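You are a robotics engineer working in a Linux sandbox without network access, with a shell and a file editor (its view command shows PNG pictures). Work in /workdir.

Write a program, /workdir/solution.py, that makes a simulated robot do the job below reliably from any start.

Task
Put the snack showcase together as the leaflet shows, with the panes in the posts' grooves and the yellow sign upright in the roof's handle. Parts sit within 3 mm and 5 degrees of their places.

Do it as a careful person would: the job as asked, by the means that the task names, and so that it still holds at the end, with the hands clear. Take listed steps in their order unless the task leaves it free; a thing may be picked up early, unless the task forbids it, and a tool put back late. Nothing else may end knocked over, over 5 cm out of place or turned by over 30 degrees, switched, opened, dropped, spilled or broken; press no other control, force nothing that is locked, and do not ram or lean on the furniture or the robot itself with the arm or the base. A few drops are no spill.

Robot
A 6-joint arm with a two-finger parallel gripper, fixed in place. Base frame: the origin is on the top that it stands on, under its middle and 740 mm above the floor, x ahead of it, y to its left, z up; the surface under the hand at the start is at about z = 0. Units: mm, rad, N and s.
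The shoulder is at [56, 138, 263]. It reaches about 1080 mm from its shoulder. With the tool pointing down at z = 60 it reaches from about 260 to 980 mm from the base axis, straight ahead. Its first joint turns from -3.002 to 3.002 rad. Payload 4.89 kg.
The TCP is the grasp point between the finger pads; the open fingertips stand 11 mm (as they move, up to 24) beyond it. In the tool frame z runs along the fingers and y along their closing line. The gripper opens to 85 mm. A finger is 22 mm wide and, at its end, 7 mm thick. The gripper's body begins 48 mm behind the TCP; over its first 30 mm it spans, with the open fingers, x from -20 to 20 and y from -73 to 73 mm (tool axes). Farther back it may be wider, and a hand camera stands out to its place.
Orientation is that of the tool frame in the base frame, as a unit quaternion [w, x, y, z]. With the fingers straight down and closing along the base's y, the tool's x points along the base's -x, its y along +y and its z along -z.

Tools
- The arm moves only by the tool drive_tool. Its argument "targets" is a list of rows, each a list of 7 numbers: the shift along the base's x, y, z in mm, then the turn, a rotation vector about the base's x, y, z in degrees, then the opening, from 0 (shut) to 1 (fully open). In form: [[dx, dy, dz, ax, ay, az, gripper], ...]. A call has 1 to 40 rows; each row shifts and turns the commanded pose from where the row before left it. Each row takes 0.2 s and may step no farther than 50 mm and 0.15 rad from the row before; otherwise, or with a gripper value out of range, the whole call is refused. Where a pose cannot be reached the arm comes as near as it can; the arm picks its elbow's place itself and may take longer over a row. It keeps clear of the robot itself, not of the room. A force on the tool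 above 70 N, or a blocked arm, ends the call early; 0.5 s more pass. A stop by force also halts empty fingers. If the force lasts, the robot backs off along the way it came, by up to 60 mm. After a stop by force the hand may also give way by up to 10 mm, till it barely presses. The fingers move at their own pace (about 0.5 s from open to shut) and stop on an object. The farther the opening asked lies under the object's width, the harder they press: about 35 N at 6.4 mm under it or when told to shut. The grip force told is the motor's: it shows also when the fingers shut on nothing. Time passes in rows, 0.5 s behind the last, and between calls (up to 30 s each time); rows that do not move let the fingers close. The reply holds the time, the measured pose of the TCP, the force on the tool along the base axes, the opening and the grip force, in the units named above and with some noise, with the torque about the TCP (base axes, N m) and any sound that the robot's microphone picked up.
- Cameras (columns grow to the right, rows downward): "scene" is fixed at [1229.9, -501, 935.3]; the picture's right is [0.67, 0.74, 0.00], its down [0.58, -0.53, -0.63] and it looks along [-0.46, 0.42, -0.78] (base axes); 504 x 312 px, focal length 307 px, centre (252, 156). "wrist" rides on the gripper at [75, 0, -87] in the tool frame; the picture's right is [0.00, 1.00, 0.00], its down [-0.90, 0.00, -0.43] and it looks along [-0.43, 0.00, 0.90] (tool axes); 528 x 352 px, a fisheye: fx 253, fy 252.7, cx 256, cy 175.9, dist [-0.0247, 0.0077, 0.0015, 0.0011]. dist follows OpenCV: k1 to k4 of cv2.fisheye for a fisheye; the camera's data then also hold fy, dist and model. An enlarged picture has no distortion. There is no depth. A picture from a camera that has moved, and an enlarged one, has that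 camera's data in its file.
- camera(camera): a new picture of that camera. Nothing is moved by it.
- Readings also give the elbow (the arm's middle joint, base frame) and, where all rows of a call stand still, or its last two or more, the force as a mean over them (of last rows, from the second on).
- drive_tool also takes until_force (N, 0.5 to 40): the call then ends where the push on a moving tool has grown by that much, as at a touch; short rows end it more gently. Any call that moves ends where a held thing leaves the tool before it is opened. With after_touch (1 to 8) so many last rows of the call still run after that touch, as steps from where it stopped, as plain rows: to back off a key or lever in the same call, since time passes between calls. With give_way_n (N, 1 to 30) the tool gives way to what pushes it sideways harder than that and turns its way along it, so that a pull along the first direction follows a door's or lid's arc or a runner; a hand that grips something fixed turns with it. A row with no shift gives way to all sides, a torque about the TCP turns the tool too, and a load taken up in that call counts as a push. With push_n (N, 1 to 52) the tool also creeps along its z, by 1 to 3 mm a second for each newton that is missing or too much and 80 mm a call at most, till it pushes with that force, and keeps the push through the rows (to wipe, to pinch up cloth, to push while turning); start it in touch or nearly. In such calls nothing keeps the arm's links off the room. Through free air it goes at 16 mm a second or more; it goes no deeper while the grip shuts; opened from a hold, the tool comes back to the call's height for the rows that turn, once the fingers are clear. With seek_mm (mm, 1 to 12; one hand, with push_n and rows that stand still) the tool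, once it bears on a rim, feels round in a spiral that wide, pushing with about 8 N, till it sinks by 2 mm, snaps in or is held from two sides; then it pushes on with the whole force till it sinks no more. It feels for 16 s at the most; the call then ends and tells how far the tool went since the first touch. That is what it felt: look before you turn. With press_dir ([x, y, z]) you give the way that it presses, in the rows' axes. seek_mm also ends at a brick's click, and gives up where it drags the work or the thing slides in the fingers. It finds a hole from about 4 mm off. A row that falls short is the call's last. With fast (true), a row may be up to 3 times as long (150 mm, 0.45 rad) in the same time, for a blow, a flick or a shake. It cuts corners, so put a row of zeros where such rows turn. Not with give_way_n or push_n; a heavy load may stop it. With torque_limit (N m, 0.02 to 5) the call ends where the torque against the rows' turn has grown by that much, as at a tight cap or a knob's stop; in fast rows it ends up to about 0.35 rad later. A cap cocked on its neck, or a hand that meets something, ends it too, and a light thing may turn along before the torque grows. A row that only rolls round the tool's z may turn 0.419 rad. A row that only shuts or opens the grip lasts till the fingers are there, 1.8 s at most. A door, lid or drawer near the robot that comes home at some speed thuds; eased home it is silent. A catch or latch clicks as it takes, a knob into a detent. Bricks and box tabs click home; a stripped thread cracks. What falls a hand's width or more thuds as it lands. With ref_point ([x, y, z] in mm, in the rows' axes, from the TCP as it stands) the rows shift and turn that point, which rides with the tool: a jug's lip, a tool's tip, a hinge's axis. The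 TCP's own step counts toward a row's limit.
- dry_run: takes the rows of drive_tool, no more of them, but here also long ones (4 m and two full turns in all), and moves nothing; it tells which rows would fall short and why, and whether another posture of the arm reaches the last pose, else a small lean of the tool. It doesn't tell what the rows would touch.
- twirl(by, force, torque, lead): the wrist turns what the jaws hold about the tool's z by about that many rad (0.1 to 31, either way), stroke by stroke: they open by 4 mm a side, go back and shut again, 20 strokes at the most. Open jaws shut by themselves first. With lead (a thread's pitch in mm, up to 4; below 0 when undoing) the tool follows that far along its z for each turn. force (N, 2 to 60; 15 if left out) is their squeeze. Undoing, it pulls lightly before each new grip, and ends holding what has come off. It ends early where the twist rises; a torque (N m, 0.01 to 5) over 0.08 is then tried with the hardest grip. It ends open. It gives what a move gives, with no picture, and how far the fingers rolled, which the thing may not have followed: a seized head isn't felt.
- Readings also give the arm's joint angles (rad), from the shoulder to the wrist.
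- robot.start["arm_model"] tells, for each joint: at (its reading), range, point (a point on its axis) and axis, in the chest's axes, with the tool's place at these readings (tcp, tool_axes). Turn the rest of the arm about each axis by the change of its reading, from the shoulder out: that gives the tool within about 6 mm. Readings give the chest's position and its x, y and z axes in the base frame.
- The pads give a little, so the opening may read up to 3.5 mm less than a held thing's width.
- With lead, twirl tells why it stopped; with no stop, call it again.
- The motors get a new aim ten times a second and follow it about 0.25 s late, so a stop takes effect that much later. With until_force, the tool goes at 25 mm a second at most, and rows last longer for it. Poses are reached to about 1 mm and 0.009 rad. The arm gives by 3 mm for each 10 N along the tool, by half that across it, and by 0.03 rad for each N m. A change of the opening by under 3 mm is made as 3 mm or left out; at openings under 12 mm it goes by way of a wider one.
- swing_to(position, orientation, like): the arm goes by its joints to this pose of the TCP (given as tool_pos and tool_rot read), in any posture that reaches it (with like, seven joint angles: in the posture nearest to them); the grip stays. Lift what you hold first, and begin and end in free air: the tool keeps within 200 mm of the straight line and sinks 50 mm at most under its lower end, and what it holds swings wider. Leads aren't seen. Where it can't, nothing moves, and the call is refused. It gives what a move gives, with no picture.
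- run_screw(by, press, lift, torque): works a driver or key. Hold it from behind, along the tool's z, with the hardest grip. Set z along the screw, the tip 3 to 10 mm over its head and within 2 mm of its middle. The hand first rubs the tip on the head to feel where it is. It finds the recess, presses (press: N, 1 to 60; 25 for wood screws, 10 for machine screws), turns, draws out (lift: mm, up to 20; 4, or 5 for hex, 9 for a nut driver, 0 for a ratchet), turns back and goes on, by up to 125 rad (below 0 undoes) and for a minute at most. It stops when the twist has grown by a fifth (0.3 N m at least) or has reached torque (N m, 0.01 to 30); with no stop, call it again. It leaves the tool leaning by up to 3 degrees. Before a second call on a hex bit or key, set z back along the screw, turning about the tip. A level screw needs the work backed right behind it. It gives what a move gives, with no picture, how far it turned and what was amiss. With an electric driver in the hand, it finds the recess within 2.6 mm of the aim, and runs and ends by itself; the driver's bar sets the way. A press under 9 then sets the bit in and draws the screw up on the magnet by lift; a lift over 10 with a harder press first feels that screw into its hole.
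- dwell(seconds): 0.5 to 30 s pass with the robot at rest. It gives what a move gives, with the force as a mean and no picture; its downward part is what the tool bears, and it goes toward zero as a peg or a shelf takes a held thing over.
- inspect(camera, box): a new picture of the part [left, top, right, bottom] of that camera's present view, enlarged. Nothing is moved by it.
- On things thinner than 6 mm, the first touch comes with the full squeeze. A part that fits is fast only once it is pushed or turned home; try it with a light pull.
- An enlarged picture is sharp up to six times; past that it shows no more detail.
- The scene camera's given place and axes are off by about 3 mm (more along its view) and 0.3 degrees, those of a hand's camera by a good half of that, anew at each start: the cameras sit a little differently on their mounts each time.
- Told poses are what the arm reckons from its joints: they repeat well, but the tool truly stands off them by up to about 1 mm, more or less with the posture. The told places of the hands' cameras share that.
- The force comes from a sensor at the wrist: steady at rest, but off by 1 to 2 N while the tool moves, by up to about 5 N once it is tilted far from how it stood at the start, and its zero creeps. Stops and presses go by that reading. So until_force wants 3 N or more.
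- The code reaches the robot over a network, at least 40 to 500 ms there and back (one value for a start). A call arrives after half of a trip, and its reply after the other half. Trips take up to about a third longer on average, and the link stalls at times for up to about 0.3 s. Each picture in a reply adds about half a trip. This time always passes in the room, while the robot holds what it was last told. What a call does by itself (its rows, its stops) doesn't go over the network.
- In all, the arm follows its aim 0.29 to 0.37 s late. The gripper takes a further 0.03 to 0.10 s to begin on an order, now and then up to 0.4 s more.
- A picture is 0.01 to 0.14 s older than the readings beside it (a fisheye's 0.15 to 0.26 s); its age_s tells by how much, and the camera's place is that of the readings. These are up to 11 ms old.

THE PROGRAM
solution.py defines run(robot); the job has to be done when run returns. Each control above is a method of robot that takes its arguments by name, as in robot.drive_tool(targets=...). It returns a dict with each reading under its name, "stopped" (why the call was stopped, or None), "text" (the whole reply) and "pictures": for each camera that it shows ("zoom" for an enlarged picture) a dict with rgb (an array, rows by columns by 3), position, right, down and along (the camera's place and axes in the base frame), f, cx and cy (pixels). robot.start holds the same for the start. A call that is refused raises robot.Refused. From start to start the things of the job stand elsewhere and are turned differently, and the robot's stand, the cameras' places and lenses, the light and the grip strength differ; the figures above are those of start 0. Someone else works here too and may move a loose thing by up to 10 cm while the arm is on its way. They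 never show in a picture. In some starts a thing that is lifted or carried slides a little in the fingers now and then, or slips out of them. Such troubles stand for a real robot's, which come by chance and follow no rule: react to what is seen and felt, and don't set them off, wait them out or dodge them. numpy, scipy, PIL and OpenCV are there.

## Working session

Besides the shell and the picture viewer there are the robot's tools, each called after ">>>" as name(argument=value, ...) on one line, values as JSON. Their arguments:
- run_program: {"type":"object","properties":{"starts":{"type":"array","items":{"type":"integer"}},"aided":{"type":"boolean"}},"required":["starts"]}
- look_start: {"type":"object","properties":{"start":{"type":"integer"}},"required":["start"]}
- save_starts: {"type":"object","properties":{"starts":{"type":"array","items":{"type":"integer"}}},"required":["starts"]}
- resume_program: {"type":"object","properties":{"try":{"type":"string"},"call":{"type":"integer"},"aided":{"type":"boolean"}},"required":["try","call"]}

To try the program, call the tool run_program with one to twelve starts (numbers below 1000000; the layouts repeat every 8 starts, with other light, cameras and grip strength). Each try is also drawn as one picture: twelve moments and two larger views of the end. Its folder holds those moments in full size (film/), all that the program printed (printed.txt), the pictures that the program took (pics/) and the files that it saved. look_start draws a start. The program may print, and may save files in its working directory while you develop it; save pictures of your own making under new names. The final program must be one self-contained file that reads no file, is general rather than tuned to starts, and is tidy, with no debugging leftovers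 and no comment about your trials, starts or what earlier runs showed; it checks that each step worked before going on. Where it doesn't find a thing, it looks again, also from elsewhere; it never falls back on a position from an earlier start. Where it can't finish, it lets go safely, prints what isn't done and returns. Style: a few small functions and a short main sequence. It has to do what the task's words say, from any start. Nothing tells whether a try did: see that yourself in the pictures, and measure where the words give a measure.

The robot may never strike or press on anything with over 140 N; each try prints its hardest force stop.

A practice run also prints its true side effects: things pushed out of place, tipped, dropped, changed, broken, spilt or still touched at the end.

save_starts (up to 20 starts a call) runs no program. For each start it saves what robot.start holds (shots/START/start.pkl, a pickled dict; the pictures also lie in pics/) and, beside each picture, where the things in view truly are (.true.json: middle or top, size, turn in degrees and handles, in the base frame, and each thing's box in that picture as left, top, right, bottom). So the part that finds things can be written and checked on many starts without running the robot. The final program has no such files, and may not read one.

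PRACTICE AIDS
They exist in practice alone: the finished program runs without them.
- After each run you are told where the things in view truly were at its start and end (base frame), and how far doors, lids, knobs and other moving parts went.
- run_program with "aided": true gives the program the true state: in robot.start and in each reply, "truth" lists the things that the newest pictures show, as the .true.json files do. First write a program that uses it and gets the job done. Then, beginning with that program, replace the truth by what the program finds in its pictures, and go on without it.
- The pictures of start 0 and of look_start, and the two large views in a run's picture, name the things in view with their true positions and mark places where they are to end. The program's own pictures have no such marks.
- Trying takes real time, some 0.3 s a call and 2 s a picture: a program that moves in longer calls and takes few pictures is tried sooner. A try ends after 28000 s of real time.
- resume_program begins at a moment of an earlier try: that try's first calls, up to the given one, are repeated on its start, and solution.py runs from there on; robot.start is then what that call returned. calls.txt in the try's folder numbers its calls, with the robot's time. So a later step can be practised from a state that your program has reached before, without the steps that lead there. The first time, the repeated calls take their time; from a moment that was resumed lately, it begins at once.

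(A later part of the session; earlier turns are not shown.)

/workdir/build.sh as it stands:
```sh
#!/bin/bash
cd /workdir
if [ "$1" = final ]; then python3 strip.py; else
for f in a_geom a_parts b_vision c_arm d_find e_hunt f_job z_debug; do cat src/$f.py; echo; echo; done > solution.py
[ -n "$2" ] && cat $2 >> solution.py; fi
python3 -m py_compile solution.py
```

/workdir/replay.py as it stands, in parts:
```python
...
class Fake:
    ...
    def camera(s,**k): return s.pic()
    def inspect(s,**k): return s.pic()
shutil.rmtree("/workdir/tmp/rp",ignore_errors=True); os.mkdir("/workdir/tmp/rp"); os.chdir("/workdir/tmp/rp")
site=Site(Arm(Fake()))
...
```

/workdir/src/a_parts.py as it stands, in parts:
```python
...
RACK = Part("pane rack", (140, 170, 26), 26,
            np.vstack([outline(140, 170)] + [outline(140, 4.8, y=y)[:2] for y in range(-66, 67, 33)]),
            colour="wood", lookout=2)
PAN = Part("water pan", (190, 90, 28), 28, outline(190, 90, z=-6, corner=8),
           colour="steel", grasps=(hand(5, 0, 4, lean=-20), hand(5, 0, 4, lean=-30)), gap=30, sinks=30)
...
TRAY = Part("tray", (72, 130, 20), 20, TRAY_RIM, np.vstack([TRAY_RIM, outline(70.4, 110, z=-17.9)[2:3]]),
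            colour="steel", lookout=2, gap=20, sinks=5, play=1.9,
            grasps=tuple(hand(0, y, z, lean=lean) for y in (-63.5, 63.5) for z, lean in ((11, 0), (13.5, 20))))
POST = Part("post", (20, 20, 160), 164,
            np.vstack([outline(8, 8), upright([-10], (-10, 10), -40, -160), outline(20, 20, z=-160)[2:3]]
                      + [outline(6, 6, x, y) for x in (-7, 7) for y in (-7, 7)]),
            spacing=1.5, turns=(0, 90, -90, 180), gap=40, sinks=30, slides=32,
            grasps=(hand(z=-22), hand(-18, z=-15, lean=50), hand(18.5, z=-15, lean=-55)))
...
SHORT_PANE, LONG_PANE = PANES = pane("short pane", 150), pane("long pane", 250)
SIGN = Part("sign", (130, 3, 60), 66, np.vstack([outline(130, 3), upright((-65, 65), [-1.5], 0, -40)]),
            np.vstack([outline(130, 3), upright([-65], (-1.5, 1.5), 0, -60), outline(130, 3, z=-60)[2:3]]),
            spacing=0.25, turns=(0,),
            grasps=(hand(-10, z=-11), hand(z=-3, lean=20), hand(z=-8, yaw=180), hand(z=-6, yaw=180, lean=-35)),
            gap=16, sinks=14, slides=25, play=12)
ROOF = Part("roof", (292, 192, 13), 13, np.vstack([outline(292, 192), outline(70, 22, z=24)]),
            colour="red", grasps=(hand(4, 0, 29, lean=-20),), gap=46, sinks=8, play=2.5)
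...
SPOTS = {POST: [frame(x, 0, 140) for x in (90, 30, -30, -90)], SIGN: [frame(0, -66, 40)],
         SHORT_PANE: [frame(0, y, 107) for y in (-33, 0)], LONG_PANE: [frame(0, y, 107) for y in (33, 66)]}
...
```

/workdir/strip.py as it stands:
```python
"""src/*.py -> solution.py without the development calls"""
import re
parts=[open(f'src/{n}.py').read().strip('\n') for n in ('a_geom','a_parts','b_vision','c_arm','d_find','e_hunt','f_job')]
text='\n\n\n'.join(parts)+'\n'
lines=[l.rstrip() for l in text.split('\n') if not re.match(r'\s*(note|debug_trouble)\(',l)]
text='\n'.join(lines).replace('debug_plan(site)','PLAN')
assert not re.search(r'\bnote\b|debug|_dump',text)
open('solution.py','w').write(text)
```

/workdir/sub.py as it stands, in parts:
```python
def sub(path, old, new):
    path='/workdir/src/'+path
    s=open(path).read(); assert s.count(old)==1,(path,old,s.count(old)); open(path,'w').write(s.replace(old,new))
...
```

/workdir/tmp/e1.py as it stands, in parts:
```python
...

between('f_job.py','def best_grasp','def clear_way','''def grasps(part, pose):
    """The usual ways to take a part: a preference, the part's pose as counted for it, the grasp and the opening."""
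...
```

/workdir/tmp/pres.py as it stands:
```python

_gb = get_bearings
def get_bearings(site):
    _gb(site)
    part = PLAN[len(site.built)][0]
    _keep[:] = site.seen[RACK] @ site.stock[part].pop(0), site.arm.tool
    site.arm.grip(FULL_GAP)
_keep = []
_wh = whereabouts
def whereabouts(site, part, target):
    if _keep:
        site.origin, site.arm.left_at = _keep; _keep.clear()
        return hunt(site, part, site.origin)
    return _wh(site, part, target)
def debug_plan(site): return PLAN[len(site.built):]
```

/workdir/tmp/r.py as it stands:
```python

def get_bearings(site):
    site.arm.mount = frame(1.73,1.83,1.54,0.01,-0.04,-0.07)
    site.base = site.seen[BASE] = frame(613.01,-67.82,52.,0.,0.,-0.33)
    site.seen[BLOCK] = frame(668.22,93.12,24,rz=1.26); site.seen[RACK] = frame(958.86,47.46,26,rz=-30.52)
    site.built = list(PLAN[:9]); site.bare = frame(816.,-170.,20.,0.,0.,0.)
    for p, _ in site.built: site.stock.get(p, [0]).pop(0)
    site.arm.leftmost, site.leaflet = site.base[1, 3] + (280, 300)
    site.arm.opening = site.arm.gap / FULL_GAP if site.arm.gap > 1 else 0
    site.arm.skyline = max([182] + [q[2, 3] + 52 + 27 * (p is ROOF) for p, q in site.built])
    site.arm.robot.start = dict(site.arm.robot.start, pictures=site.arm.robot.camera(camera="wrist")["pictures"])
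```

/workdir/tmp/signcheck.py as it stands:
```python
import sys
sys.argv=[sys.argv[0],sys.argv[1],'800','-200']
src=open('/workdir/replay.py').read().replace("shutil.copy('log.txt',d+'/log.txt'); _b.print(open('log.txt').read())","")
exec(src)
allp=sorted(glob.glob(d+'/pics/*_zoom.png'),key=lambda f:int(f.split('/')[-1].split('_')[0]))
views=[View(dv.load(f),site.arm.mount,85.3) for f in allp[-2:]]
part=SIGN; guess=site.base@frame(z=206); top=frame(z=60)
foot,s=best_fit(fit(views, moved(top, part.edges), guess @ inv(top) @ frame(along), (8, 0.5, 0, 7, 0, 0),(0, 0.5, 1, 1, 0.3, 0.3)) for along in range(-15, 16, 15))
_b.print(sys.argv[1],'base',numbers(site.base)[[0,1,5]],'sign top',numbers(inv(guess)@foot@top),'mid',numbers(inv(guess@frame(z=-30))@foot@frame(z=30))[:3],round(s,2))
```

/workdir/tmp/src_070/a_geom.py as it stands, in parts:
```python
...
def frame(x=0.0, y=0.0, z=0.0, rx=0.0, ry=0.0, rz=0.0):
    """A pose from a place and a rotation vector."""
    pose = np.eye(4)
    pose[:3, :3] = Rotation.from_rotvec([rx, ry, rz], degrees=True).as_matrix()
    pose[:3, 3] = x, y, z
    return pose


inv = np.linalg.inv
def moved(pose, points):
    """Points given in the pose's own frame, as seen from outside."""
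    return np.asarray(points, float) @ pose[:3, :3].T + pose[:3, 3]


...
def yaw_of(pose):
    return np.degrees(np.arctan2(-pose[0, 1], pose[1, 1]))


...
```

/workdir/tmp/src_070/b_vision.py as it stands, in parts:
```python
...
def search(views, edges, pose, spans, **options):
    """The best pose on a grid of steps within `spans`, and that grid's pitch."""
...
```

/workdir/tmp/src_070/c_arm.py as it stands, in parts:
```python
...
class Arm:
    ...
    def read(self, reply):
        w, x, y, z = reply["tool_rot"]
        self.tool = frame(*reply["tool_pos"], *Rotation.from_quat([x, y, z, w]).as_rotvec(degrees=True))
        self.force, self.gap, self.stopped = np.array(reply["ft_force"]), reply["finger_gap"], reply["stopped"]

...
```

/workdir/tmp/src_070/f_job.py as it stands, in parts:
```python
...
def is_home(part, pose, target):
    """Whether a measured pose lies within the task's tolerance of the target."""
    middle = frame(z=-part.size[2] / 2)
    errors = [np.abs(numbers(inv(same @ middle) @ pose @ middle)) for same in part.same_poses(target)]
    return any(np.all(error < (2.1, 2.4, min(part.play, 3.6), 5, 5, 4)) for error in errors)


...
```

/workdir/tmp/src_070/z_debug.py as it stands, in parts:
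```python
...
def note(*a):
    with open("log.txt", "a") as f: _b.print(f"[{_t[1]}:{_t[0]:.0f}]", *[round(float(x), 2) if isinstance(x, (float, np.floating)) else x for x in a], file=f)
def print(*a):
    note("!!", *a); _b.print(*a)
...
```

View /workdir/tmp/m.png

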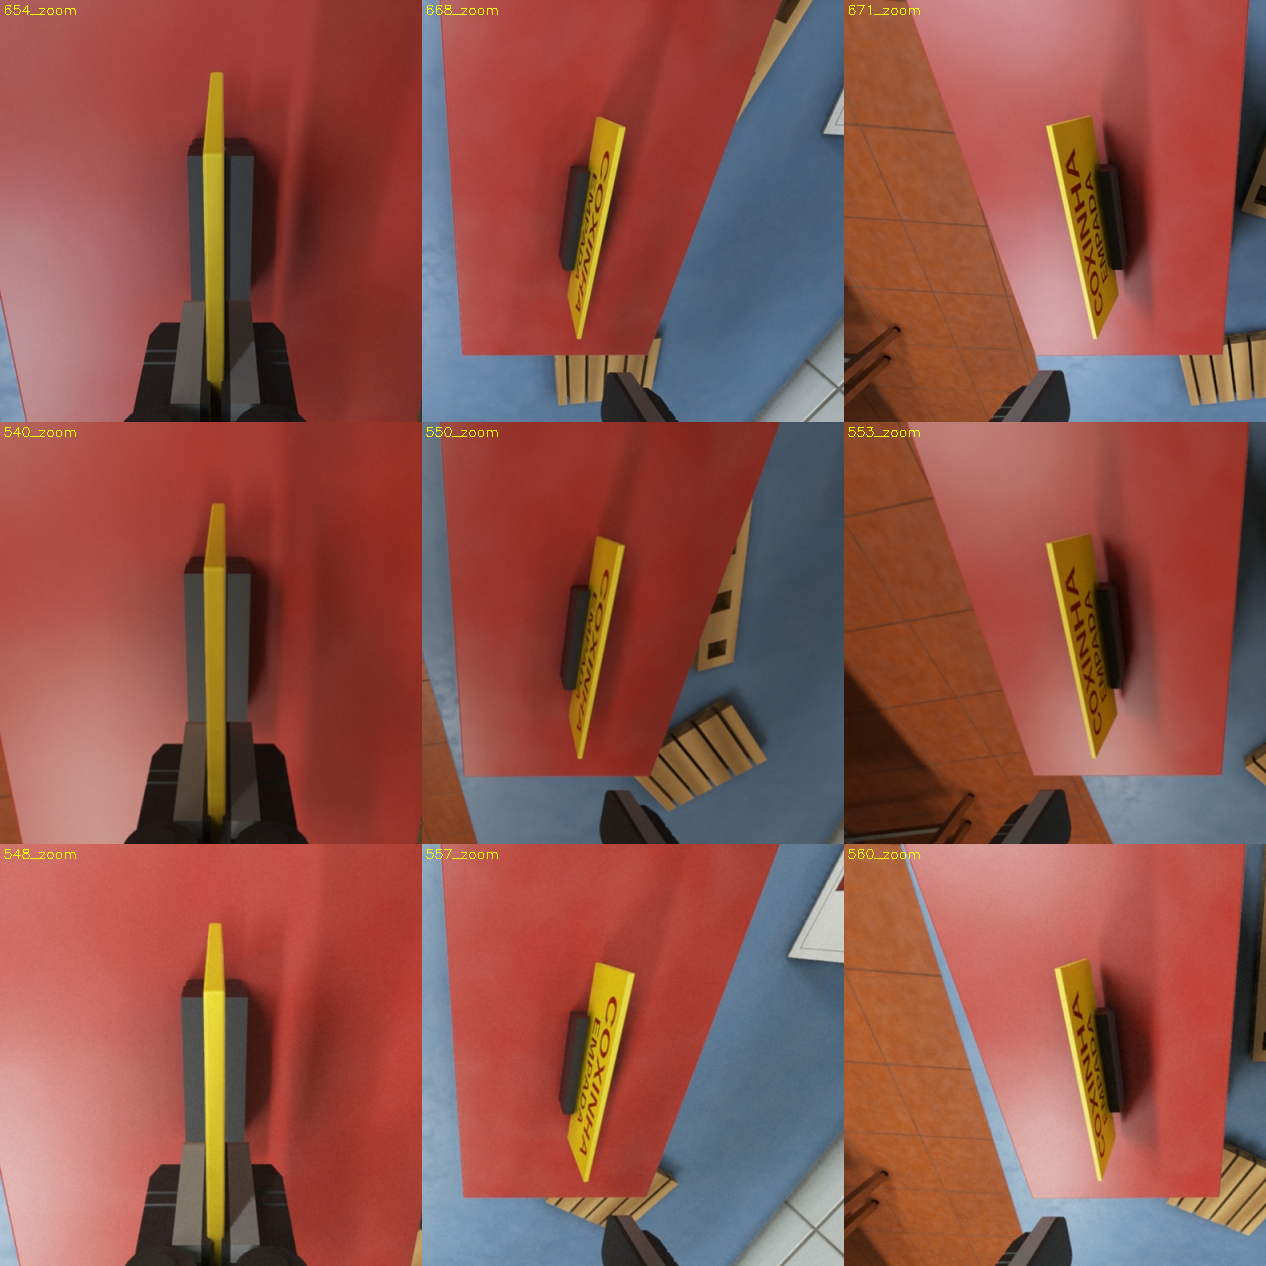

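```bash
cd /workdir; ls -d runs/063_* runs/065_* runs/067_* runs/056_* | sed 's#runs/##' | xargs -P 4 -I{} sh -c 'sed "s#/workdir/tmp/rp#/workdir/tmp/rp_{}#g" replay.py > tmp/replay_{}.py; sed "s#/workdir/replay.py#/workdir/tmp/replay_{}.py#" tmp/signcheck.py > tmp/sc_{}.py; python3 tmp/sc_{}.py {} 2>&1 | tail -1; rm -rf tmp/rp_{} tmp/replay_{}.py tmp/sc_{}.py' | sort | cut -c1-170; cat res.py mkres.sh
```

```text
056_start108 base [ 592.24 -175.88   -8.67] sign top [ 0.96 -0.37  0.37  0.77  0.05  0.  ] mid [0.94 0.03 0.37] 0.89
056_start109 base [ 606.03 -150.97    4.16] sign top [-0.41 -0.63  0.44  0.41 -0.04 -0.15] mid [-0.39 -0.42  0.44] 0.89
056_start110 base [ 604.94 -164.73    4.19] sign top [ 0.6  -0.28  0.89  0.91 -0.04  0.26] mid [0.62 0.2  0.9 ] 0.92
056_start112 base [ 602.87 -120.07   -2.11] sign top [ 0.45 -0.49  0.07  0.35  0.02 -0.06] mid [ 0.43 -0.31  0.07] 0.89
056_start113 base [ 598.54 -115.07    1.6 ] sign top [-0.66 -0.07  0.21  0.28  0.1  -0.16] mid [-0.71  0.08  0.21] 0.95
056_start114 base [ 599.89 -127.83    9.37] sign top [ 1.44 -0.26  0.62  0.82  0.09 -0.19] mid [1.39 0.17 0.62] 0.89
056_start115 base [613.06 -67.78  -0.08] sign top [ 0.48 -0.43  0.75  0.89  0.03  0.18] mid [0.47 0.04 0.75] 0.88
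056_start116 base [ 592.93 -176.31   -8.56] sign top [ 0.45 -0.22  0.71  0.48  0.05  0.08] mid [0.42 0.03 0.71] 0.85
056_start117 base [ 606.15 -151.37    4.26] sign top [ 0.27  0.24  0.42  0.07 -0.1   0.06] mid [0.33 0.27 0.42] 0.89
056_start119 base [ 594.78 -165.21   -9.09] sign top [ 0.17 -0.44  0.57  0.94  0.06  0.03] mid [0.14 0.05 0.58] 0.86
063_start121 base [ 598.69 -115.03    1.62] sign top [-0.78  0.22  0.31 -0.11  0.1  -0.15] mid [-0.83  0.16  0.31] 0.94
063_start122 base [ 599.49 -128.84    9.3 ] sign top [ 0.11  0.    0.54  0.17 -0.    0.22] mid [0.12 0.09 0.54] 0.89
063_start123 base [613.26 -66.83  -0.31] sign top [ 1.19  0.17  0.55 -0.44 -0.01 -0.15] mid [ 1.2  -0.06  0.55] 0.9
063_start124 base [ 592.17 -175.72   -8.71] sign top [-0.35 -3.77  0.01  3.94  0.06  0.05] mid [-0.38 -1.71  0.08] 0.85
063_start125 base [ 605.2  -150.45    4.38] sign top [-0.78 -0.5   0.8   0.8   0.02 -0.11] mid [-0.79 -0.08  0.81] 0.93
063_start126 base [ 603.85 -164.65    4.13] sign top [ 0.19 -0.21  0.54  0.65  0.06 -0.33] mid [0.16 0.13 0.54] 0.96
063_start127 base [ 595.62 -164.22   -9.31] sign top [-0.49  0.15  0.47  0.1   0.04 -0.21] mid [-0.51  0.2   0.47] 0.93
063_start128 base [ 602.74 -119.     -2.27] sign top [-0.96 -0.26  1.01  0.7   0.    0.3 ] mid [-0.96  0.1   1.01] 0.9
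063_start129 base [ 599.77 -116.74    1.8 ] sign top [-0.45 -0.94  1.25  1.08  0.03 -0.19] mid [-0.46 -0.38  1.25] 0.88
063_start130 base [ 599.47 -128.09    9.13] sign top [-0.69  0.19  0.2  -0.1   0.08  0.11] mid [-0.73  0.13  0.2 ] 0.95
063_start131 base [612.62 -67.93  -0.12] sign top [ 0.27 -0.52  0.55  0.82  0.02  0.04] mid [ 0.26 -0.09  0.56] 0.88
065_start132 base [ 592.85 -176.18   -8.72] sign top [ 0.21 -0.23 -0.15  0.39 -0.04  0.14] mid [ 0.23 -0.02 -0.14] 0.89
065_start133 base [ 605.56 -150.71    3.99] sign top [ 7.17  6.86 -0.79 -6.63 -0.1  -0.12] mid [ 7.22  3.4  -0.59] 0.24
065_start134 base [ 603.81 -163.39    4.11] sign top [-0.33  0.32 -0.01  0.09  0.1  -0.01] mid [-0.38  0.37 -0.01] 0.96
065_start135 base [ 596.21 -165.27   -9.14] sign top [ 0.18 -0.59  0.59  0.53 -0.06 -0.03] mid [ 0.22 -0.32  0.59] 0.89
065_start136 base [ 602.2  -119.38   -2.23] sign top [-0.17 -0.53  0.63  1.14  0.09  0.1 ] mid [-0.22  0.07  0.63] 0.9
065_start137 base [ 599.25 -116.29    1.74] sign top [ 0.33 -0.2   0.32  0.48  0.05  0.16] mid [0.3  0.05 0.32] 0.89
065_start138 base [ 599.22 -128.06    9.3 ] sign top [-0.38  0.36  0.43  0.15  0.02 -0.15] mid [-0.39  0.44  0.43] 0.9
065_start139 base [612.86 -68.34  -0.24] sign top [-0.   -0.12  1.22  0.68  0.03  0.  ] mid [-0.02  0.24  1.22] 0.89
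065_start140 base [ 592.24 -176.4    -8.76] sign top [-0.07 -0.24 -0.05  0.28  0.03 -0.06] mid [-0.09 -0.09 -0.05] 0.95
065_start141 base [ 605.58 -151.24    3.98] sign top [-0.36 -0.27  0.7  -0.27 -0.06  0.01] mid [-0.33 -0.41  0.7 ] 0.93
065_start142 base [ 603.91 -164.43    4.11] sign top [-0.77 -0.19  0.7   0.24  0.02  0.02] mid [-0.77 -0.07  0.7 ] 0.95
065_start143 base [ 595.31 -164.76   -9.16] sign top [-0.48 -0.07  0.11  0.2   0.04  0.17] mid [-0.5   0.03  0.11] 0.88
067_start144 base [ 601.97 -119.19   -2.15] sign top [ 0.61 -0.36 -0.11  0.55  0.03 -0.07] mid [ 0.6  -0.08 -0.11] 0.91
067_start145 base [ 600.43 -115.61    1.54] sign top [ 1.18  0.39  0.86  0.08 -0.03  0.01] mid [1.19 0.44 0.86] 0.89
067_start146 base [ 599.79 -129.      9.31] sign top [-0.24 -0.27  0.72  0.79  0.    0.02] mid [-0.24  0.15  0.72] 0.88
067_start148 base [ 592.58 -175.69   -8.76] sign top [-0.16  0.14  0.31  0.04  0.06 -0.15] mid [-0.19  0.16  0.31] 0.92
067_start149 base [ 605.11 -150.51    4.02] sign top [-0.79  0.16  0.63  0.43  0.06 -0.23] mid [-0.83  0.39  0.63] 0.95
067_start150 base [ 604.37 -164.55    4.15] sign top [-0.52  0.04  0.42  0.22  0.11  0.18] mid [-0.58  0.16  0.42] 0.93
067_start151 base [ 595.34 -164.63   -9.19] sign top [-0.56 -0.41  0.05  0.57  0.06  0.01] mid [-0.59 -0.11  0.05] 0.85
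067_start152 base [ 602.36 -120.44   -2.2 ] sign top [-0.09 -1.38  0.8   1.85  0.07  0.15] mid [-0.13 -0.41  0.82] 0.9
067_start153 base [ 599.92 -115.93    1.63] sign top [ 1.22 -0.58  0.47  0.32  0.02 -0.11] mid [ 1.21 -0.41  0.47] 0.89
067_start154 base [ 599.83 -129.38    9.27] sign top [ 0.04  0.09  0.1   0.25 -0.03  0.16] mid [0.05 0.22 0.1 ] 0.88
067_start155 base [612.27 -67.59  -0.31] sign top [-0.47 -0.34  0.28  0.47  0.03 -0.2 ] mid [-0.48 -0.09  0.28] 0.88
Trouble: too little of it is in view
Trouble: too little of it is in view
Trouble: too little of it is in view
"""res.py RUN nbuilt [python lines] -> tmp/r.py : restores the site for resume_program"""
import sys,re
d='runs/'+sys.argv[1]; L=open(d+'/log.txt').read(); n=int(sys.argv[2])
g=lambda pat:','.join(re.search(pat,L)[1].split()[:6])
fits=lambda k:[m for m in re.findall(r'fit\d+ n=%d \[(.*?)\] (\S+) d.*sup (\S+)'%k,L) if float(m[2])>0.55]
def pose(k,z):
    m=[m for m in fits(k) if abs(float(m[0].split()[2])-z)<5][0]; x,y,_=m[0].split(); return f'frame({x},{y},{z},rz={m[1]})'
bare=re.search(r'grasp tray \[(.*?)\]',L)
open('tmp/r.py','w').write(f'''
def get_bearings(site):
    site.arm.mount = frame({g(r'mount \[(.*?)\]')})
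    site.base = site.seen[BASE] = frame({g(r'base \[(.*?)\]')})
    site.seen[BLOCK] = {pose(4,24)}; site.seen[RACK] = {pose(14,26)}
    site.built = list(PLAN[:{n}]); site.bare = {'frame('+','.join(bare[1].split())+')' if bare else None}
    for p, _ in site.built: site.stock.get(p, [0]).pop(0)
    site.arm.leftmost, site.leaflet = site.base[1, 3] + (280, 300)
    site.arm.opening = site.arm.gap / FULL_GAP if site.arm.gap > 1 else 0
    site.arm.skyline = max([182] + [q[2, 3] + 52 + 27 * (p is ROOF) for p, q in site.built])
    site.arm.robot.start = dict(site.arm.robot.start, pictures=site.arm.robot.camera(camera="wrist")["pictures"])
    site.arm.go(raised(site.arm.tool, 30))
''')
#!/bin/bash
cd /workdir; python3 res.py $1 $2; cat tmp/r.py tmp/pres.py $3 > tmp/x3.py; ./build.sh dev tmp/x3.py
```

```bash
cd /workdir && python3 - <<'E'
import glob,re,numpy as np,collections
D=collections.defaultdict(list)
for d in glob.glob('runs/055_*')+glob.glob('runs/032_*')+glob.glob('runs/031_*')+glob.glob('runs/061_*'):
    try: L=open(d+'/log.txt').read().split('\n')
    except: continue
    last=None
    for l in L:
        m=re.search(r'\] lower (.*?) (True|False)',l)
        if m: last=m[1]
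        m=re.search(r'\] see (.*?) \[(.*?)\] (\S+)',l)
        if m and last==m[1]:
            v=np.array(m[2].split(),float); 
            if float(m[3])>0.68: D[m[1]].append(v)
            last=None
np.set_printoptions(precision=2,suppress=True,linewidth=200)
for k,v in D.items():
    v=np.abs(np.array(v)); print(k,len(v),'p95',np.percentile(v,95,axis=0),'max',v.max(0), 'top tilts',np.sort(v[:,3:5].max(1))[-5:])
E
```

```text
water pan 38 p95 [1.08 1.09 2.71 0.66 0.16 0.37] max [1.14 1.72 2.86 1.94 0.18 0.38] top tilts [0.41 0.44 0.57 1.16 1.94]
tray 114 p95 [1.34 0.99 1.29 0.96 1.98 0.76] max [1.79 1.47 1.87 1.36 2.69 1.05] top tilts [2.21 2.36 2.42 2.52 2.69]
post 152 p95 [1.02 0.6  0.   0.   0.   0.34] max [1.47 0.9  0.   0.   0.   0.4 ] top tilts [0. 0. 0. 0. 0.]
short pane 70 p95 [0.   1.11 0.   0.5  0.   0.  ] max [0.   1.52 0.01 0.69 0.   0.  ] top tilts [0.5  0.5  0.55 0.57 0.69]
long pane 68 p95 [0.   1.04 0.   0.47 0.   0.  ] max [0.   1.28 0.01 0.58 0.   0.  ] top tilts [0.45 0.48 0.52 0.55 0.58]
roof 34 p95 [1.23 1.2  1.12 0.48 0.18 0.27] max [1.3  1.35 1.53 0.54 0.23 0.46] top tilts [0.4  0.44 0.46 0.51 0.54]
sign 34 p95 [0.85 0.91 0.96 1.06 0.08 0.26] max [0.94 1.16 1.45 1.25 0.1  0.3 ] top tilts [0.77 0.93 0.97 1.23 1.25]
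```

```bash
cd /workdir && python3 - <<'E'
from sub import sub
sub('f_job.py','min(part.play, 3.6), 5, 5, 4))','min(part.play, 3.6), 3, 4, 4))')
sub('f_job.py','''"""Whether a measured pose lies within the task's tolerance of the target."""''','''"""Whether a measured pose lies well within the task's tolerance of the target."""''')
E
python3 replay.py 070_start165 822 -222 >/dev/null; python3 res.py 070_start165 13; cat >> tmp/r.py <<'E'
    site.origin = site.seen[RACK] @ SPOTS[SIGN][0]
    def tell():
        T = site.arm.robot.camera(camera="wrist").get("truth") or []
        T = T["things"] if isinstance(T, dict) else T
        print([{k: t[k] for k in ("name", "centre", "yaw", "tilt")} for t in T if "sign" in t["name"] or "roof" in t["name"]])
    tell()
    global stand_clear
    _sc = stand_clear
    def stand_clear(site):
        _sc(site); tell()
E
cat tmp/r.py; ./build.sh dev tmp/r.py
```

```text
def get_bearings(site):
    site.arm.mount = frame(1.25,-0.03,2.05,-0.,0.01,0.06)
    site.base = site.seen[BASE] = frame(605.88,-150.7,52.,0.,0.,4.2)
    site.seen[BLOCK] = frame(538.7,24.5,24,rz=-11.73); site.seen[RACK] = frame(930.18,13.25,26,rz=13.56)
    site.built = list(PLAN[:13]); site.bare = frame(822.,-222.,20.,0.,0.,0.)
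    for p, _ in site.built: site.stock.get(p, [0]).pop(0)
    site.arm.leftmost, site.leaflet = site.base[1, 3] + (280, 300)
    site.arm.opening = site.arm.gap / FULL_GAP if site.arm.gap > 1 else 0
    site.arm.skyline = max([182] + [q[2, 3] + 52 + 27 * (p is ROOF) for p, q in site.built])
    site.arm.robot.start = dict(site.arm.robot.start, pictures=site.arm.robot.camera(camera="wrist")["pictures"])
    site.arm.go(raised(site.arm.tool, 30))
    site.origin = site.seen[RACK] @ SPOTS[SIGN][0]
    def tell():
        T = site.arm.robot.camera(camera="wrist").get("truth") or []
        T = T["things"] if isinstance(T, dict) else T
        print([{k: t[k] for k in ("name", "centre", "yaw", "tilt")} for t in T if "sign" in t["name"] or "roof" in t["name"]])
    tell()
    global stand_clear
    _sc = stand_clear
    def stand_clear(site):
        _sc(site); tell()
```

>>> resume_program(try="070_start165", call=612, aided=true)

```text
start 165: the program ran to its end; ended at 1251 s after 39 calls; force stops 0; side effects: none; picture: runs/071_start165/film.png
truly, at the start (base frame, mm): showcase base middle [605.0, -151.0, 29.0], turned 4.0 degrees; water pan middle [283.0, -17.0, 14.0], turned 0.0 degrees; snack tray middle [822.0, -222.0, 10.0], turned -9.0 degrees; snack tray middle [926.0, -222.0, 10.0], turned 1.0 degrees; snack tray middle [1054.0, -192.0, 10.0], turned -1.0 degrees; corner post middle [450.0, 43.0, 84.0], turned -12.0 degrees; corner post middle [508.0, 30.0, 84.0], turned -12.0 degrees; corner post middle [567.0, 18.0, 84.0], turned -12.0 degrees; corner post middle [626.0, 6.0, 84.0], turned -12.0 degrees; short pane middle [937.0, -17.0, 70.0], turned 14.0 degrees; short pane middle [929.0, 15.0, 70.0], turned 14.0 degrees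; long pane middle [921.0, 47.0, 70.0], turned 14.0 degrees; long pane middle [914.0, 79.0, 70.0], turned 14.0 degrees; showcase roof middle [243.0, -205.0, 20.0], turned 4.0 degrees; snack sign middle [945.0, -51.0, 36.0], turned 14.0 degrees; leaflet middle [326.0, 229.0, 133.0], turned 8.0 degrees
truly, at the end (base frame, mm): showcase base middle [605.0, -151.0, 29.0], turned 4.0 degrees; snack tray middle [685.0, -145.0, 62.0], turned 4.0 degrees; corner post middle [729.0, -62.0, 102.0], turned 4.0 degrees; corner post middle [482.0, -240.0, 102.0], turned 4.0 degrees; corner post middle [741.0, -221.0, 102.0], turned 4.0 degrees; short pane middle [735.0, -142.0, 116.0], turned 94.0 degrees; long pane middle [612.0, -230.0, 116.0], turned 4.0 degrees; showcase roof middle [606.0, -150.0, 192.0], turned 4.0 degrees; snack sign middle [606.0, -151.0, 228.0], turned 4.0 degrees; post block middle [538.0, 25.0, 12.0], turned -12.0 degrees
[{'name': 'showcase roof', 'centre': [606.0, -151.0, 192.0], 'yaw': 4.0, 'tilt': 0}, {'name': 'snack sign', 'centre': [607.0, -153.0, 228.0], 'yaw': 4.0, 'tilt': 5}]
the showcase is together
[{'name': 'showcase roof', 'centre': [606.0, -150.0, 192.0], 'yaw': 4.0, 'tilt': 0}, {'name': 'snack sign', 'centre': [606.0, -151.0, 228.0], 'yaw': 4.0, 'tilt': 0}]
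```

```bash
cd /workdir; cat > tmp/audit.py <<'E'

NAMES = {PAN: "water pan", TRAY: "snack tray", POST: "corner post", SHORT_PANE: "short pane", LONG_PANE: "long pane", ROOF: "showcase roof", SIGN: "snack sign"}
def _truth(site):
    out = []
    for cam in ("wrist", "scene"):
        T = site.arm.robot.camera(camera=cam).get("truth") or []
        out += T["things"] if isinstance(T, dict) else T
    return out
_base = [None]
def _audit(site, T, items, tag):
    for t in T:
        if t["name"] == "showcase base": _base[0] = frame(*t["centre"][:2], 52, rz=yaw_of(site.base))
    for k, (part, place) in items:
        mid = (place @ frame(z=-part.size[2] / 2))[:3, 3]
        c = [(moved(inv(_base[0]), t["centre"]), t) for t in T if t["name"] == NAMES[part]]
        c = [(p, t) for p, t in c if np.linalg.norm(p - mid) < 35]
        if c:
            p, t = c[0]
            note(tag, k, part.name, p, "yaw", round((t["yaw"] - yaw_of(site.base @ place) + 45) % 90 - 45, 1), "tilt", t["tilt"])
_install = install
def install(site, part, place):
    _install(site, part, place)
    n = len(site.built)
    items = list(enumerate(site.built + [(part, place)]))
    _audit(site, _truth(site), items if part is not SIGN else items, "AUDIT%d" % n)
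E
./build.sh dev tmp/audit.py
```

```text
(no output)
```

>>> run_program(starts=[156,157,158,159,160,161,162,163], aided=true)

```text
start 156: the program ran to its end; ended at 1119 s after 638 calls; force stops 0; side effects: none; picture: runs/072_start156/film.png
truly, at the start (base frame, mm): showcase base middle [592.0, -176.0, 29.0], turned -9.0 degrees; water pan middle [298.0, -34.0, 14.0], turned -6.0 degrees; snack tray middle [816.0, -262.0, 10.0], turned -5.0 degrees; snack tray middle [915.0, -306.0, 10.0], turned 1.0 degrees; snack tray middle [1040.0, -283.0, 10.0], turned 22.0 degrees; corner post middle [576.0, 28.0, 84.0], turned -3.0 degrees; corner post middle [636.0, 25.0, 84.0], turned -3.0 degrees; corner post middle [696.0, 21.0, 84.0], turned -3.0 degrees; corner post middle [756.0, 18.0, 84.0], turned -3.0 degrees; short pane middle [917.0, -45.0, 70.0], turned -19.0 degrees; short pane middle [927.0, -14.0, 70.0], turned -19.0 degrees; long pane middle [938.0, 18.0, 70.0], turned -19.0 degrees; long pane middle [948.0, 49.0, 70.0], turned -19.0 degrees; showcase roof middle [254.0, -238.0, 20.0], turned 6.0 degrees; snack sign middle [906.0, -78.0, 36.0], turned -19.0 degrees; leaflet middle [364.0, 189.0, 133.0], turned -5.0 degrees
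truly, at the end (base frame, mm): showcase base middle [592.0, -176.0, 29.0], turned -9.0 degrees; snack tray middle [515.0, -165.0, 62.0], turned -9.0 degrees; corner post middle [476.0, -78.0, 102.0], turned -9.0 degrees; corner post middle [452.0, -236.0, 102.0], turned -9.0 degrees; corner post middle [709.0, -275.0, 102.0], turned -9.0 degrees; short pane middle [464.0, -156.0, 116.0], turned 81.0 degrees; long pane middle [581.0, -256.0, 116.0], turned -9.0 degrees; showcase roof middle [593.0, -176.0, 192.0], turned -8.0 degrees; snack sign middle [593.0, -176.0, 228.0], turned -9.0 degrees; post block middle [666.0, 23.0, 12.0], turned -3.0 degrees
tray: it does not go home
tray: it does not go home
the showcase is together

start 157: the program ran to its end; ended at 959 s after 558 calls; force stops 0; side effects: none; picture: runs/072_start157/film.png
truly, at the start (base frame, mm): showcase base middle [605.0, -151.0, 29.0], turned 4.0 degrees; water pan middle [283.0, -17.0, 14.0], turned 0.0 degrees; snack tray middle [822.0, -222.0, 10.0], turned -9.0 degrees; snack tray middle [926.0, -222.0, 10.0], turned 1.0 degrees; snack tray middle [1054.0, -192.0, 10.0], turned -1.0 degrees; corner post middle [450.0, 43.0, 84.0], turned -12.0 degrees; corner post middle [508.0, 30.0, 84.0], turned -12.0 degrees; corner post middle [567.0, 18.0, 84.0], turned -12.0 degrees; corner post middle [626.0, 6.0, 84.0], turned -12.0 degrees; short pane middle [937.0, -17.0, 70.0], turned 14.0 degrees; short pane middle [929.0, 15.0, 70.0], turned 14.0 degrees; long pane middle [921.0, 47.0, 70.0], turned 14.0 degrees; long pane middle [914.0, 79.0, 70.0], turned 14.0 degrees; showcase roof middle [243.0, -205.0, 20.0], turned 4.0 degrees; snack sign middle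 [945.0, -51.0, 36.0], turned 14.0 degrees
truly, at the end (base frame, mm): showcase base middle [605.0, -151.0, 29.0], turned 4.0 degrees; snack tray middle [685.0, -145.0, 62.0], turned 4.0 degrees; corner post middle [729.0, -62.0, 102.0], turned 4.0 degrees; corner post middle [481.0, -240.0, 102.0], turned 4.0 degrees; corner post middle [741.0, -221.0, 102.0], turned 4.0 degrees; short pane middle [735.0, -142.0, 116.0], turned 94.0 degrees; long pane middle [610.0, -230.0, 116.0], turned 4.0 degrees; showcase roof middle [605.0, -151.0, 192.0], turned 4.0 degrees; snack sign middle [606.0, -151.0, 228.0], turned 4.0 degrees; post block middle [538.0, 24.0, 12.0], turned -12.0 degrees
water pan: it is no longer where it was
short pane: it has slid to the fingertips
the showcase is together

start 158: the program ran to its end; ended at 1033 s after 543 calls; force stops 0; side effects: none; picture: runs/072_start158/film.png
truly, at the start (base frame, mm): showcase base middle [604.0, -165.0, 29.0], turned 4.0 degrees; water pan middle [295.0, -13.0, 14.0], turned 19.0 degrees; snack tray middle [819.0, -289.0, 10.0], turned 6.0 degrees; snack tray middle [927.0, -295.0, 10.0], turned -6.0 degrees; snack tray middle [1055.0, -252.0, 10.0], turned -13.0 degrees; corner post middle [446.0, -16.0, 84.0], turned 6.0 degrees; corner post middle [506.0, -9.0, 84.0], turned 6.0 degrees; corner post middle [565.0, -2.0, 84.0], turned 6.0 degrees; corner post middle [625.0, 5.0, 84.0], turned 6.0 degrees; short pane middle [860.0, -38.0, 70.0], turned -25.0 degrees; short pane middle [874.0, -8.0, 70.0], turned -25.0 degrees; long pane middle [888.0, 22.0, 70.0], turned -25.0 degrees; long pane middle [901.0, 52.0, 70.0], turned -25.0 degrees; showcase roof middle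 [283.0, -220.0, 20.0], turned 0.0 degrees; snack sign middle [846.0, -70.0, 36.0], turned -25.0 degrees; leaflet middle [319.0, 197.0, 133.0], turned 0.0 degrees
truly, at the end (base frame, mm): showcase base middle [604.0, -165.0, 29.0], turned 4.0 degrees; snack tray middle [527.0, -171.0, 62.0], turned 4.0 degrees; corner post middle [469.0, -95.0, 102.0], turned 5.0 degrees; corner post middle [480.0, -254.0, 102.0], turned 4.0 degrees; corner post middle [740.0, -235.0, 102.0], turned 4.0 degrees; short pane middle [474.0, -175.0, 116.0], turned 94.0 degrees; long pane middle [610.0, -244.0, 116.0], turned 4.0 degrees; showcase roof middle [604.0, -164.0, 192.0], turned 4.0 degrees; snack sign middle [605.0, -165.0, 228.0], turned 4.0 degrees; post block middle [535.0, -6.0, 12.0], turned 6.0 degrees
tray: it is no longer where it was
the showcase is together

start 159: the program ran to its end; ended at 1029 s after 516 calls; force stops 0; side effects: none; picture: runs/072_start159/film.png
truly, at the start (base frame, mm): showcase base middle [596.0, -165.0, 29.0], turned -9.0 degrees; water pan middle [247.0, -17.0, 14.0], turned -21.0 degrees; snack tray middle [822.0, -174.0, 10.0], turned -2.0 degrees; snack tray middle [920.0, -222.0, 10.0], turned 6.0 degrees; snack tray middle [1079.0, -201.0, 10.0], turned 12.0 degrees; corner post middle [522.0, 20.0, 84.0], turned 8.0 degrees; corner post middle [582.0, 28.0, 84.0], turned 8.0 degrees; corner post middle [641.0, 36.0, 84.0], turned 8.0 degrees; corner post middle [701.0, 45.0, 84.0], turned 8.0 degrees; short pane middle [913.0, 29.0, 70.0], turned 35.0 degrees; short pane middle [894.0, 56.0, 70.0], turned 35.0 degrees; long pane middle [875.0, 83.0, 70.0], turned 35.0 degrees; long pane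 middle [856.0, 110.0, 70.0], turned 35.0 degrees; showcase roof middle [266.0, -212.0, 20.0], turned 1.0 degrees; snack sign middle [933.0, 0.0, 36.0], turned 35.0 degrees
truly, at the end (base frame, mm): showcase base middle [596.0, -165.0, 29.0], turned -9.0 degrees; snack tray middle [675.0, -178.0, 62.0], turned -9.0 degrees; corner post middle [736.0, -107.0, 102.0], turned -9.0 degrees; corner post middle [711.0, -265.0, 102.0], turned -9.0 degrees; short pane middle [724.0, -186.0, 116.0], turned 81.0 degrees; showcase roof middle [596.0, -164.0, 192.0], turned -9.0 degrees; snack sign middle [597.0, -164.0, 228.0], turned -9.0 degrees; post block middle [612.0, 32.0, 12.0], turned 8.0 degrees
the showcase is together

start 160: the program ran to its end; ended at 906 s after 519 calls; force stops 0; side effects: none; picture: runs/072_start160/film.png
truly, at the start (base frame, mm): showcase base middle [602.0, -120.0, 29.0], turned -2.0 degrees; water pan middle [397.0, 60.0, 14.0], turned 1.0 degrees; snack tray middle [831.0, -203.0, 10.0], turned 0.0 degrees; snack tray middle [925.0, -163.0, 10.0], turned 3.0 degrees; snack tray middle [1075.0, -171.0, 10.0], turned -12.0 degrees; corner post middle [606.0, 34.0, 84.0], turned -1.0 degrees; corner post middle [666.0, 32.0, 84.0], turned -1.0 degrees; corner post middle [726.0, 31.0, 84.0], turned -1.0 degrees; corner post middle [786.0, 29.0, 84.0], turned -1.0 degrees; short pane middle [939.0, 37.0, 70.0], turned -26.0 degrees; short pane middle [953.0, 66.0, 70.0], turned -26.0 degrees; long pane middle [968.0, 96.0, 70.0], turned -26.0 degrees; long pane middle [982.0, 126.0, 70.0], turned -26.0 degrees; showcase roof middle [271.0, -141.0, 20.0], turned -6.0 degrees; snack sign middle [923.0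, 6.0, 36.0], turned -26.0 degrees; post block middle [696.0, 32.0, 12.0], turned -1.0 degrees
truly, at the end (base frame, mm): showcase base middle [602.0, -120.0, 29.0], turned -2.0 degrees; snack tray middle [602.0, -119.0, 62.0], turned -2.0 degrees; snack tray middle [524.0, -116.0, 62.0], turned -3.0 degrees; snack tray middle [681.0, -122.0, 62.0], turned -2.0 degrees; corner post middle [735.0, -45.0, 102.0], turned -2.0 degrees; corner post middle [469.0, -194.0, 102.0], turned -2.0 degrees; corner post middle [729.0, -205.0, 102.0], turned -2.0 degrees; short pane middle [732.0, -125.0, 116.0], turned 88.0 degrees; long pane middle [606.0, -40.0, 116.0], turned -2.0 degrees; long pane middle [600.0, -199.0, 116.0], turned -2.0 degrees; showcase roof middle [602.0, -119.0, 192.0], turned -2.0 degrees; snack sign middle [603.0, -119.0, 228.0], turned -2.0 degrees; post block middle [696.0, 32.0, 12.0], turned -2.0 degrees
the showcase is together

start 161: the program ran to its end; ended at 1036 s after 612 calls; force stops 0; side effects: none; picture: runs/072_start161/film.png
truly, at the start (base frame, mm): showcase base middle [599.0, -116.0, 29.0], turned 2.0 degrees; water pan middle [268.0, -2.0, 14.0], turned 15.0 degrees; snack tray middle [811.0, -232.0, 10.0], turned 6.0 degrees; snack tray middle [917.0, -243.0, 10.0], turned -5.0 degrees; snack tray middle [1079.0, -191.0, 10.0], turned 19.0 degrees; corner post middle [475.0, 49.0, 84.0], turned 1.0 degrees; corner post middle [535.0, 50.0, 84.0], turned 1.0 degrees; corner post middle [595.0, 51.0, 84.0], turned 1.0 degrees; corner post middle [655.0, 53.0, 84.0], turned 1.0 degrees; short pane middle [890.0, -72.0, 70.0], turned -3.0 degrees; short pane middle [892.0, -39.0, 70.0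], turned -3.0 degrees; long pane middle [894.0, -6.0, 70.0], turned -3.0 degrees; long pane middle [896.0, 27.0, 70.0], turned -3.0 degrees; showcase roof middle [261.0, -189.0, 20.0], turned 2.0 degrees; snack sign middle [888.0, -107.0, 36.0], turned -3.0 degrees; post block middle [565.0, 51.0, 12.0], turned 1.0 degrees
truly, at the end (base frame, mm): showcase base middle [599.0, -116.0, 29.0], turned 2.0 degrees; snack tray middle [679.0, -113.0, 62.0], turned 2.0 degrees; corner post middle [727.0, -32.0, 102.0], turned 2.0 degrees; corner post middle [472.0, -199.0, 102.0], turned 3.0 degrees; corner post middle [732.0, -192.0, 102.0], turned 2.0 degrees; short pane middle [729.0, -112.0, 116.0], turned 92.0 degrees; long pane middle [603.0, -195.0, 116.0], turned 2.0 degrees; showcase roof middle [599.0, -116.0, 192.0], turned 2.0 degrees; snack sign middle [600.0, -116.0, 228.0], turned 2.0 degrees
tray: it does not go home
roof: it is no longer where it was
roof: it slipped out of the fingers
the showcase is together

start 162: the program ran to its end; ended at 1135 s after 556 calls; force stops 0; side effects: none; picture: runs/072_start162/film.png
truly, at the start (base frame, mm): showcase base middle [600.0, -129.0, 29.0], turned 9.0 degrees; water pan middle [262.0, -13.0, 14.0], turned 1.0 degrees; snack tray middle [827.0, -242.0, 10.0], turned 0.0 degrees; snack tray middle [931.0, -235.0, 10.0], turned 1.0 degrees; snack tray middle [1066.0, -224.0, 10.0], turned -11.0 degrees; corner post middle [541.0, 53.0, 84.0], turned -4.0 degrees; corner post middle [601.0, 49.0, 84.0], turned -4.0 degrees; corner post middle [661.0, 45.0, 84.0], turned -4.0 degrees; corner post middle [721.0, 42.0, 84.0], turned -4.0 degrees; short pane middle [958.0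, -55.0, 70.0], turned -9.0 degrees; short pane middle [963.0, -22.0, 70.0], turned -9.0 degrees; long pane middle [968.0, 11.0, 70.0], turned -9.0 degrees; long pane middle [973.0, 43.0, 70.0], turned -9.0 degrees; showcase roof middle [271.0, -184.0, 20.0], turned 2.0 degrees; snack sign middle [953.0, -89.0, 36.0], turned -9.0 degrees; post block middle [631.0, 47.0, 12.0], turned -4.0 degrees
truly, at the end (base frame, mm): showcase base middle [600.0, -129.0, 29.0], turned 9.0 degrees; snack tray middle [600.0, -129.0, 62.0], turned 9.0 degrees; snack tray middle [522.0, -142.0, 62.0], turned 9.0 degrees; snack tray middle [677.0, -116.0, 62.0], turned 9.0 degrees; corner post middle [459.0, -71.0, 102.0], turned 9.0 degrees; corner post middle [716.0, -29.0, 102.0], turned 9.0 degrees; corner post middle [484.0, -229.0, 102.0], turned 9.0 degrees; corner post middle [741.0, -188.0, 102.0], turned 9.0 degrees; short pane middle [471.0, -149.0, 116.0], turned 99.0 degrees; short pane middle [728.0, -107.0, 116.0], turned 99.0 degrees; long pane middle [588.0, -50.0, 116.0], turned 9.0 degrees; long pane middle [613.0, -208.0, 116.0], turned 9.0 degrees; showcase roof middle [599.0, -130.0, 192.0], turned 9.0 degrees; snack sign middle [599.0, -130.0, 228.0], turned 9.0 degrees; post block middle [631.0, 47.0, 12.0], turned -4.0 degrees
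tray: it is no longer where it was
the showcase is together

start 163: the program ran to its end; ended at 972 s after 510 calls; force stops 0; side effects: none; picture: runs/072_start163/film.png
truly, at the start (base frame, mm): showcase base middle [613.0, -68.0, 29.0], turned 0.0 degrees; water pan middle [319.0, 50.0, 14.0], turned 6.0 degrees; snack tray middle [816.0, -170.0, 10.0], turned 1.0 degrees; snack tray middle [916.0, -185.0, 10.0], turned -4.0 degrees; snack tray middle [1031.0, -202.0, 10.0], turned -8.0 degrees; corner post middle [578.0, 91.0, 84.0], turned 1.0 degrees; corner post middle [638.0, 92.0, 84.0], turned 1.0 degrees; corner post middle [698.0, 94.0, 84.0], turned 1.0 degrees; corner post middle [758.0, 95.0, 84.0], turned 1.0 degrees; short pane middle [943.0, 21.0, 70.0], turned -31.0 degrees; short pane middle [959.0, 49.0, 70.0], turned -31.0 degrees; long pane middle [976.0, 77.0, 70.0], turned -31.0 degrees; long pane middle [993.0, 106.0, 70.0], turned -31.0 degrees; showcase roof middle [253.0, -162.0, 20.0], turned 0.0 degrees; snack sign middle [925.0, -9.0, 36.0], turned -31.0 degrees; leaflet middle [242.0, 261.0, 133.0], turned 9.0 degrees
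truly, at the end (base frame, mm): showcase base middle [613.0, -68.0, 29.0], turned 0.0 degrees; snack tray middle [613.0, -68.0, 62.0], turned -1.0 degrees; snack tray middle [534.0, -68.0, 62.0], turned 0.0 degrees; snack tray middle [690.0, -68.0, 62.0], turned 180.0 degrees; corner post middle [743.0, 11.0, 102.0], turned 0.0 degrees; corner post middle [482.0, -147.0, 102.0], turned 0.0 degrees; corner post middle [742.0, -148.0, 102.0], turned 0.0 degrees; short pane middle [742.0, -68.0, 116.0], turned 90.0 degrees; long pane middle [612.0, -147.0, 116.0], turned 0.0 degrees; showcase roof middle [611.0, -68.0, 192.0], turned 0.0 degrees; snack sign middle [611.0, -68.0, 228.0], turned 0.0 degrees
the showcase is together
```

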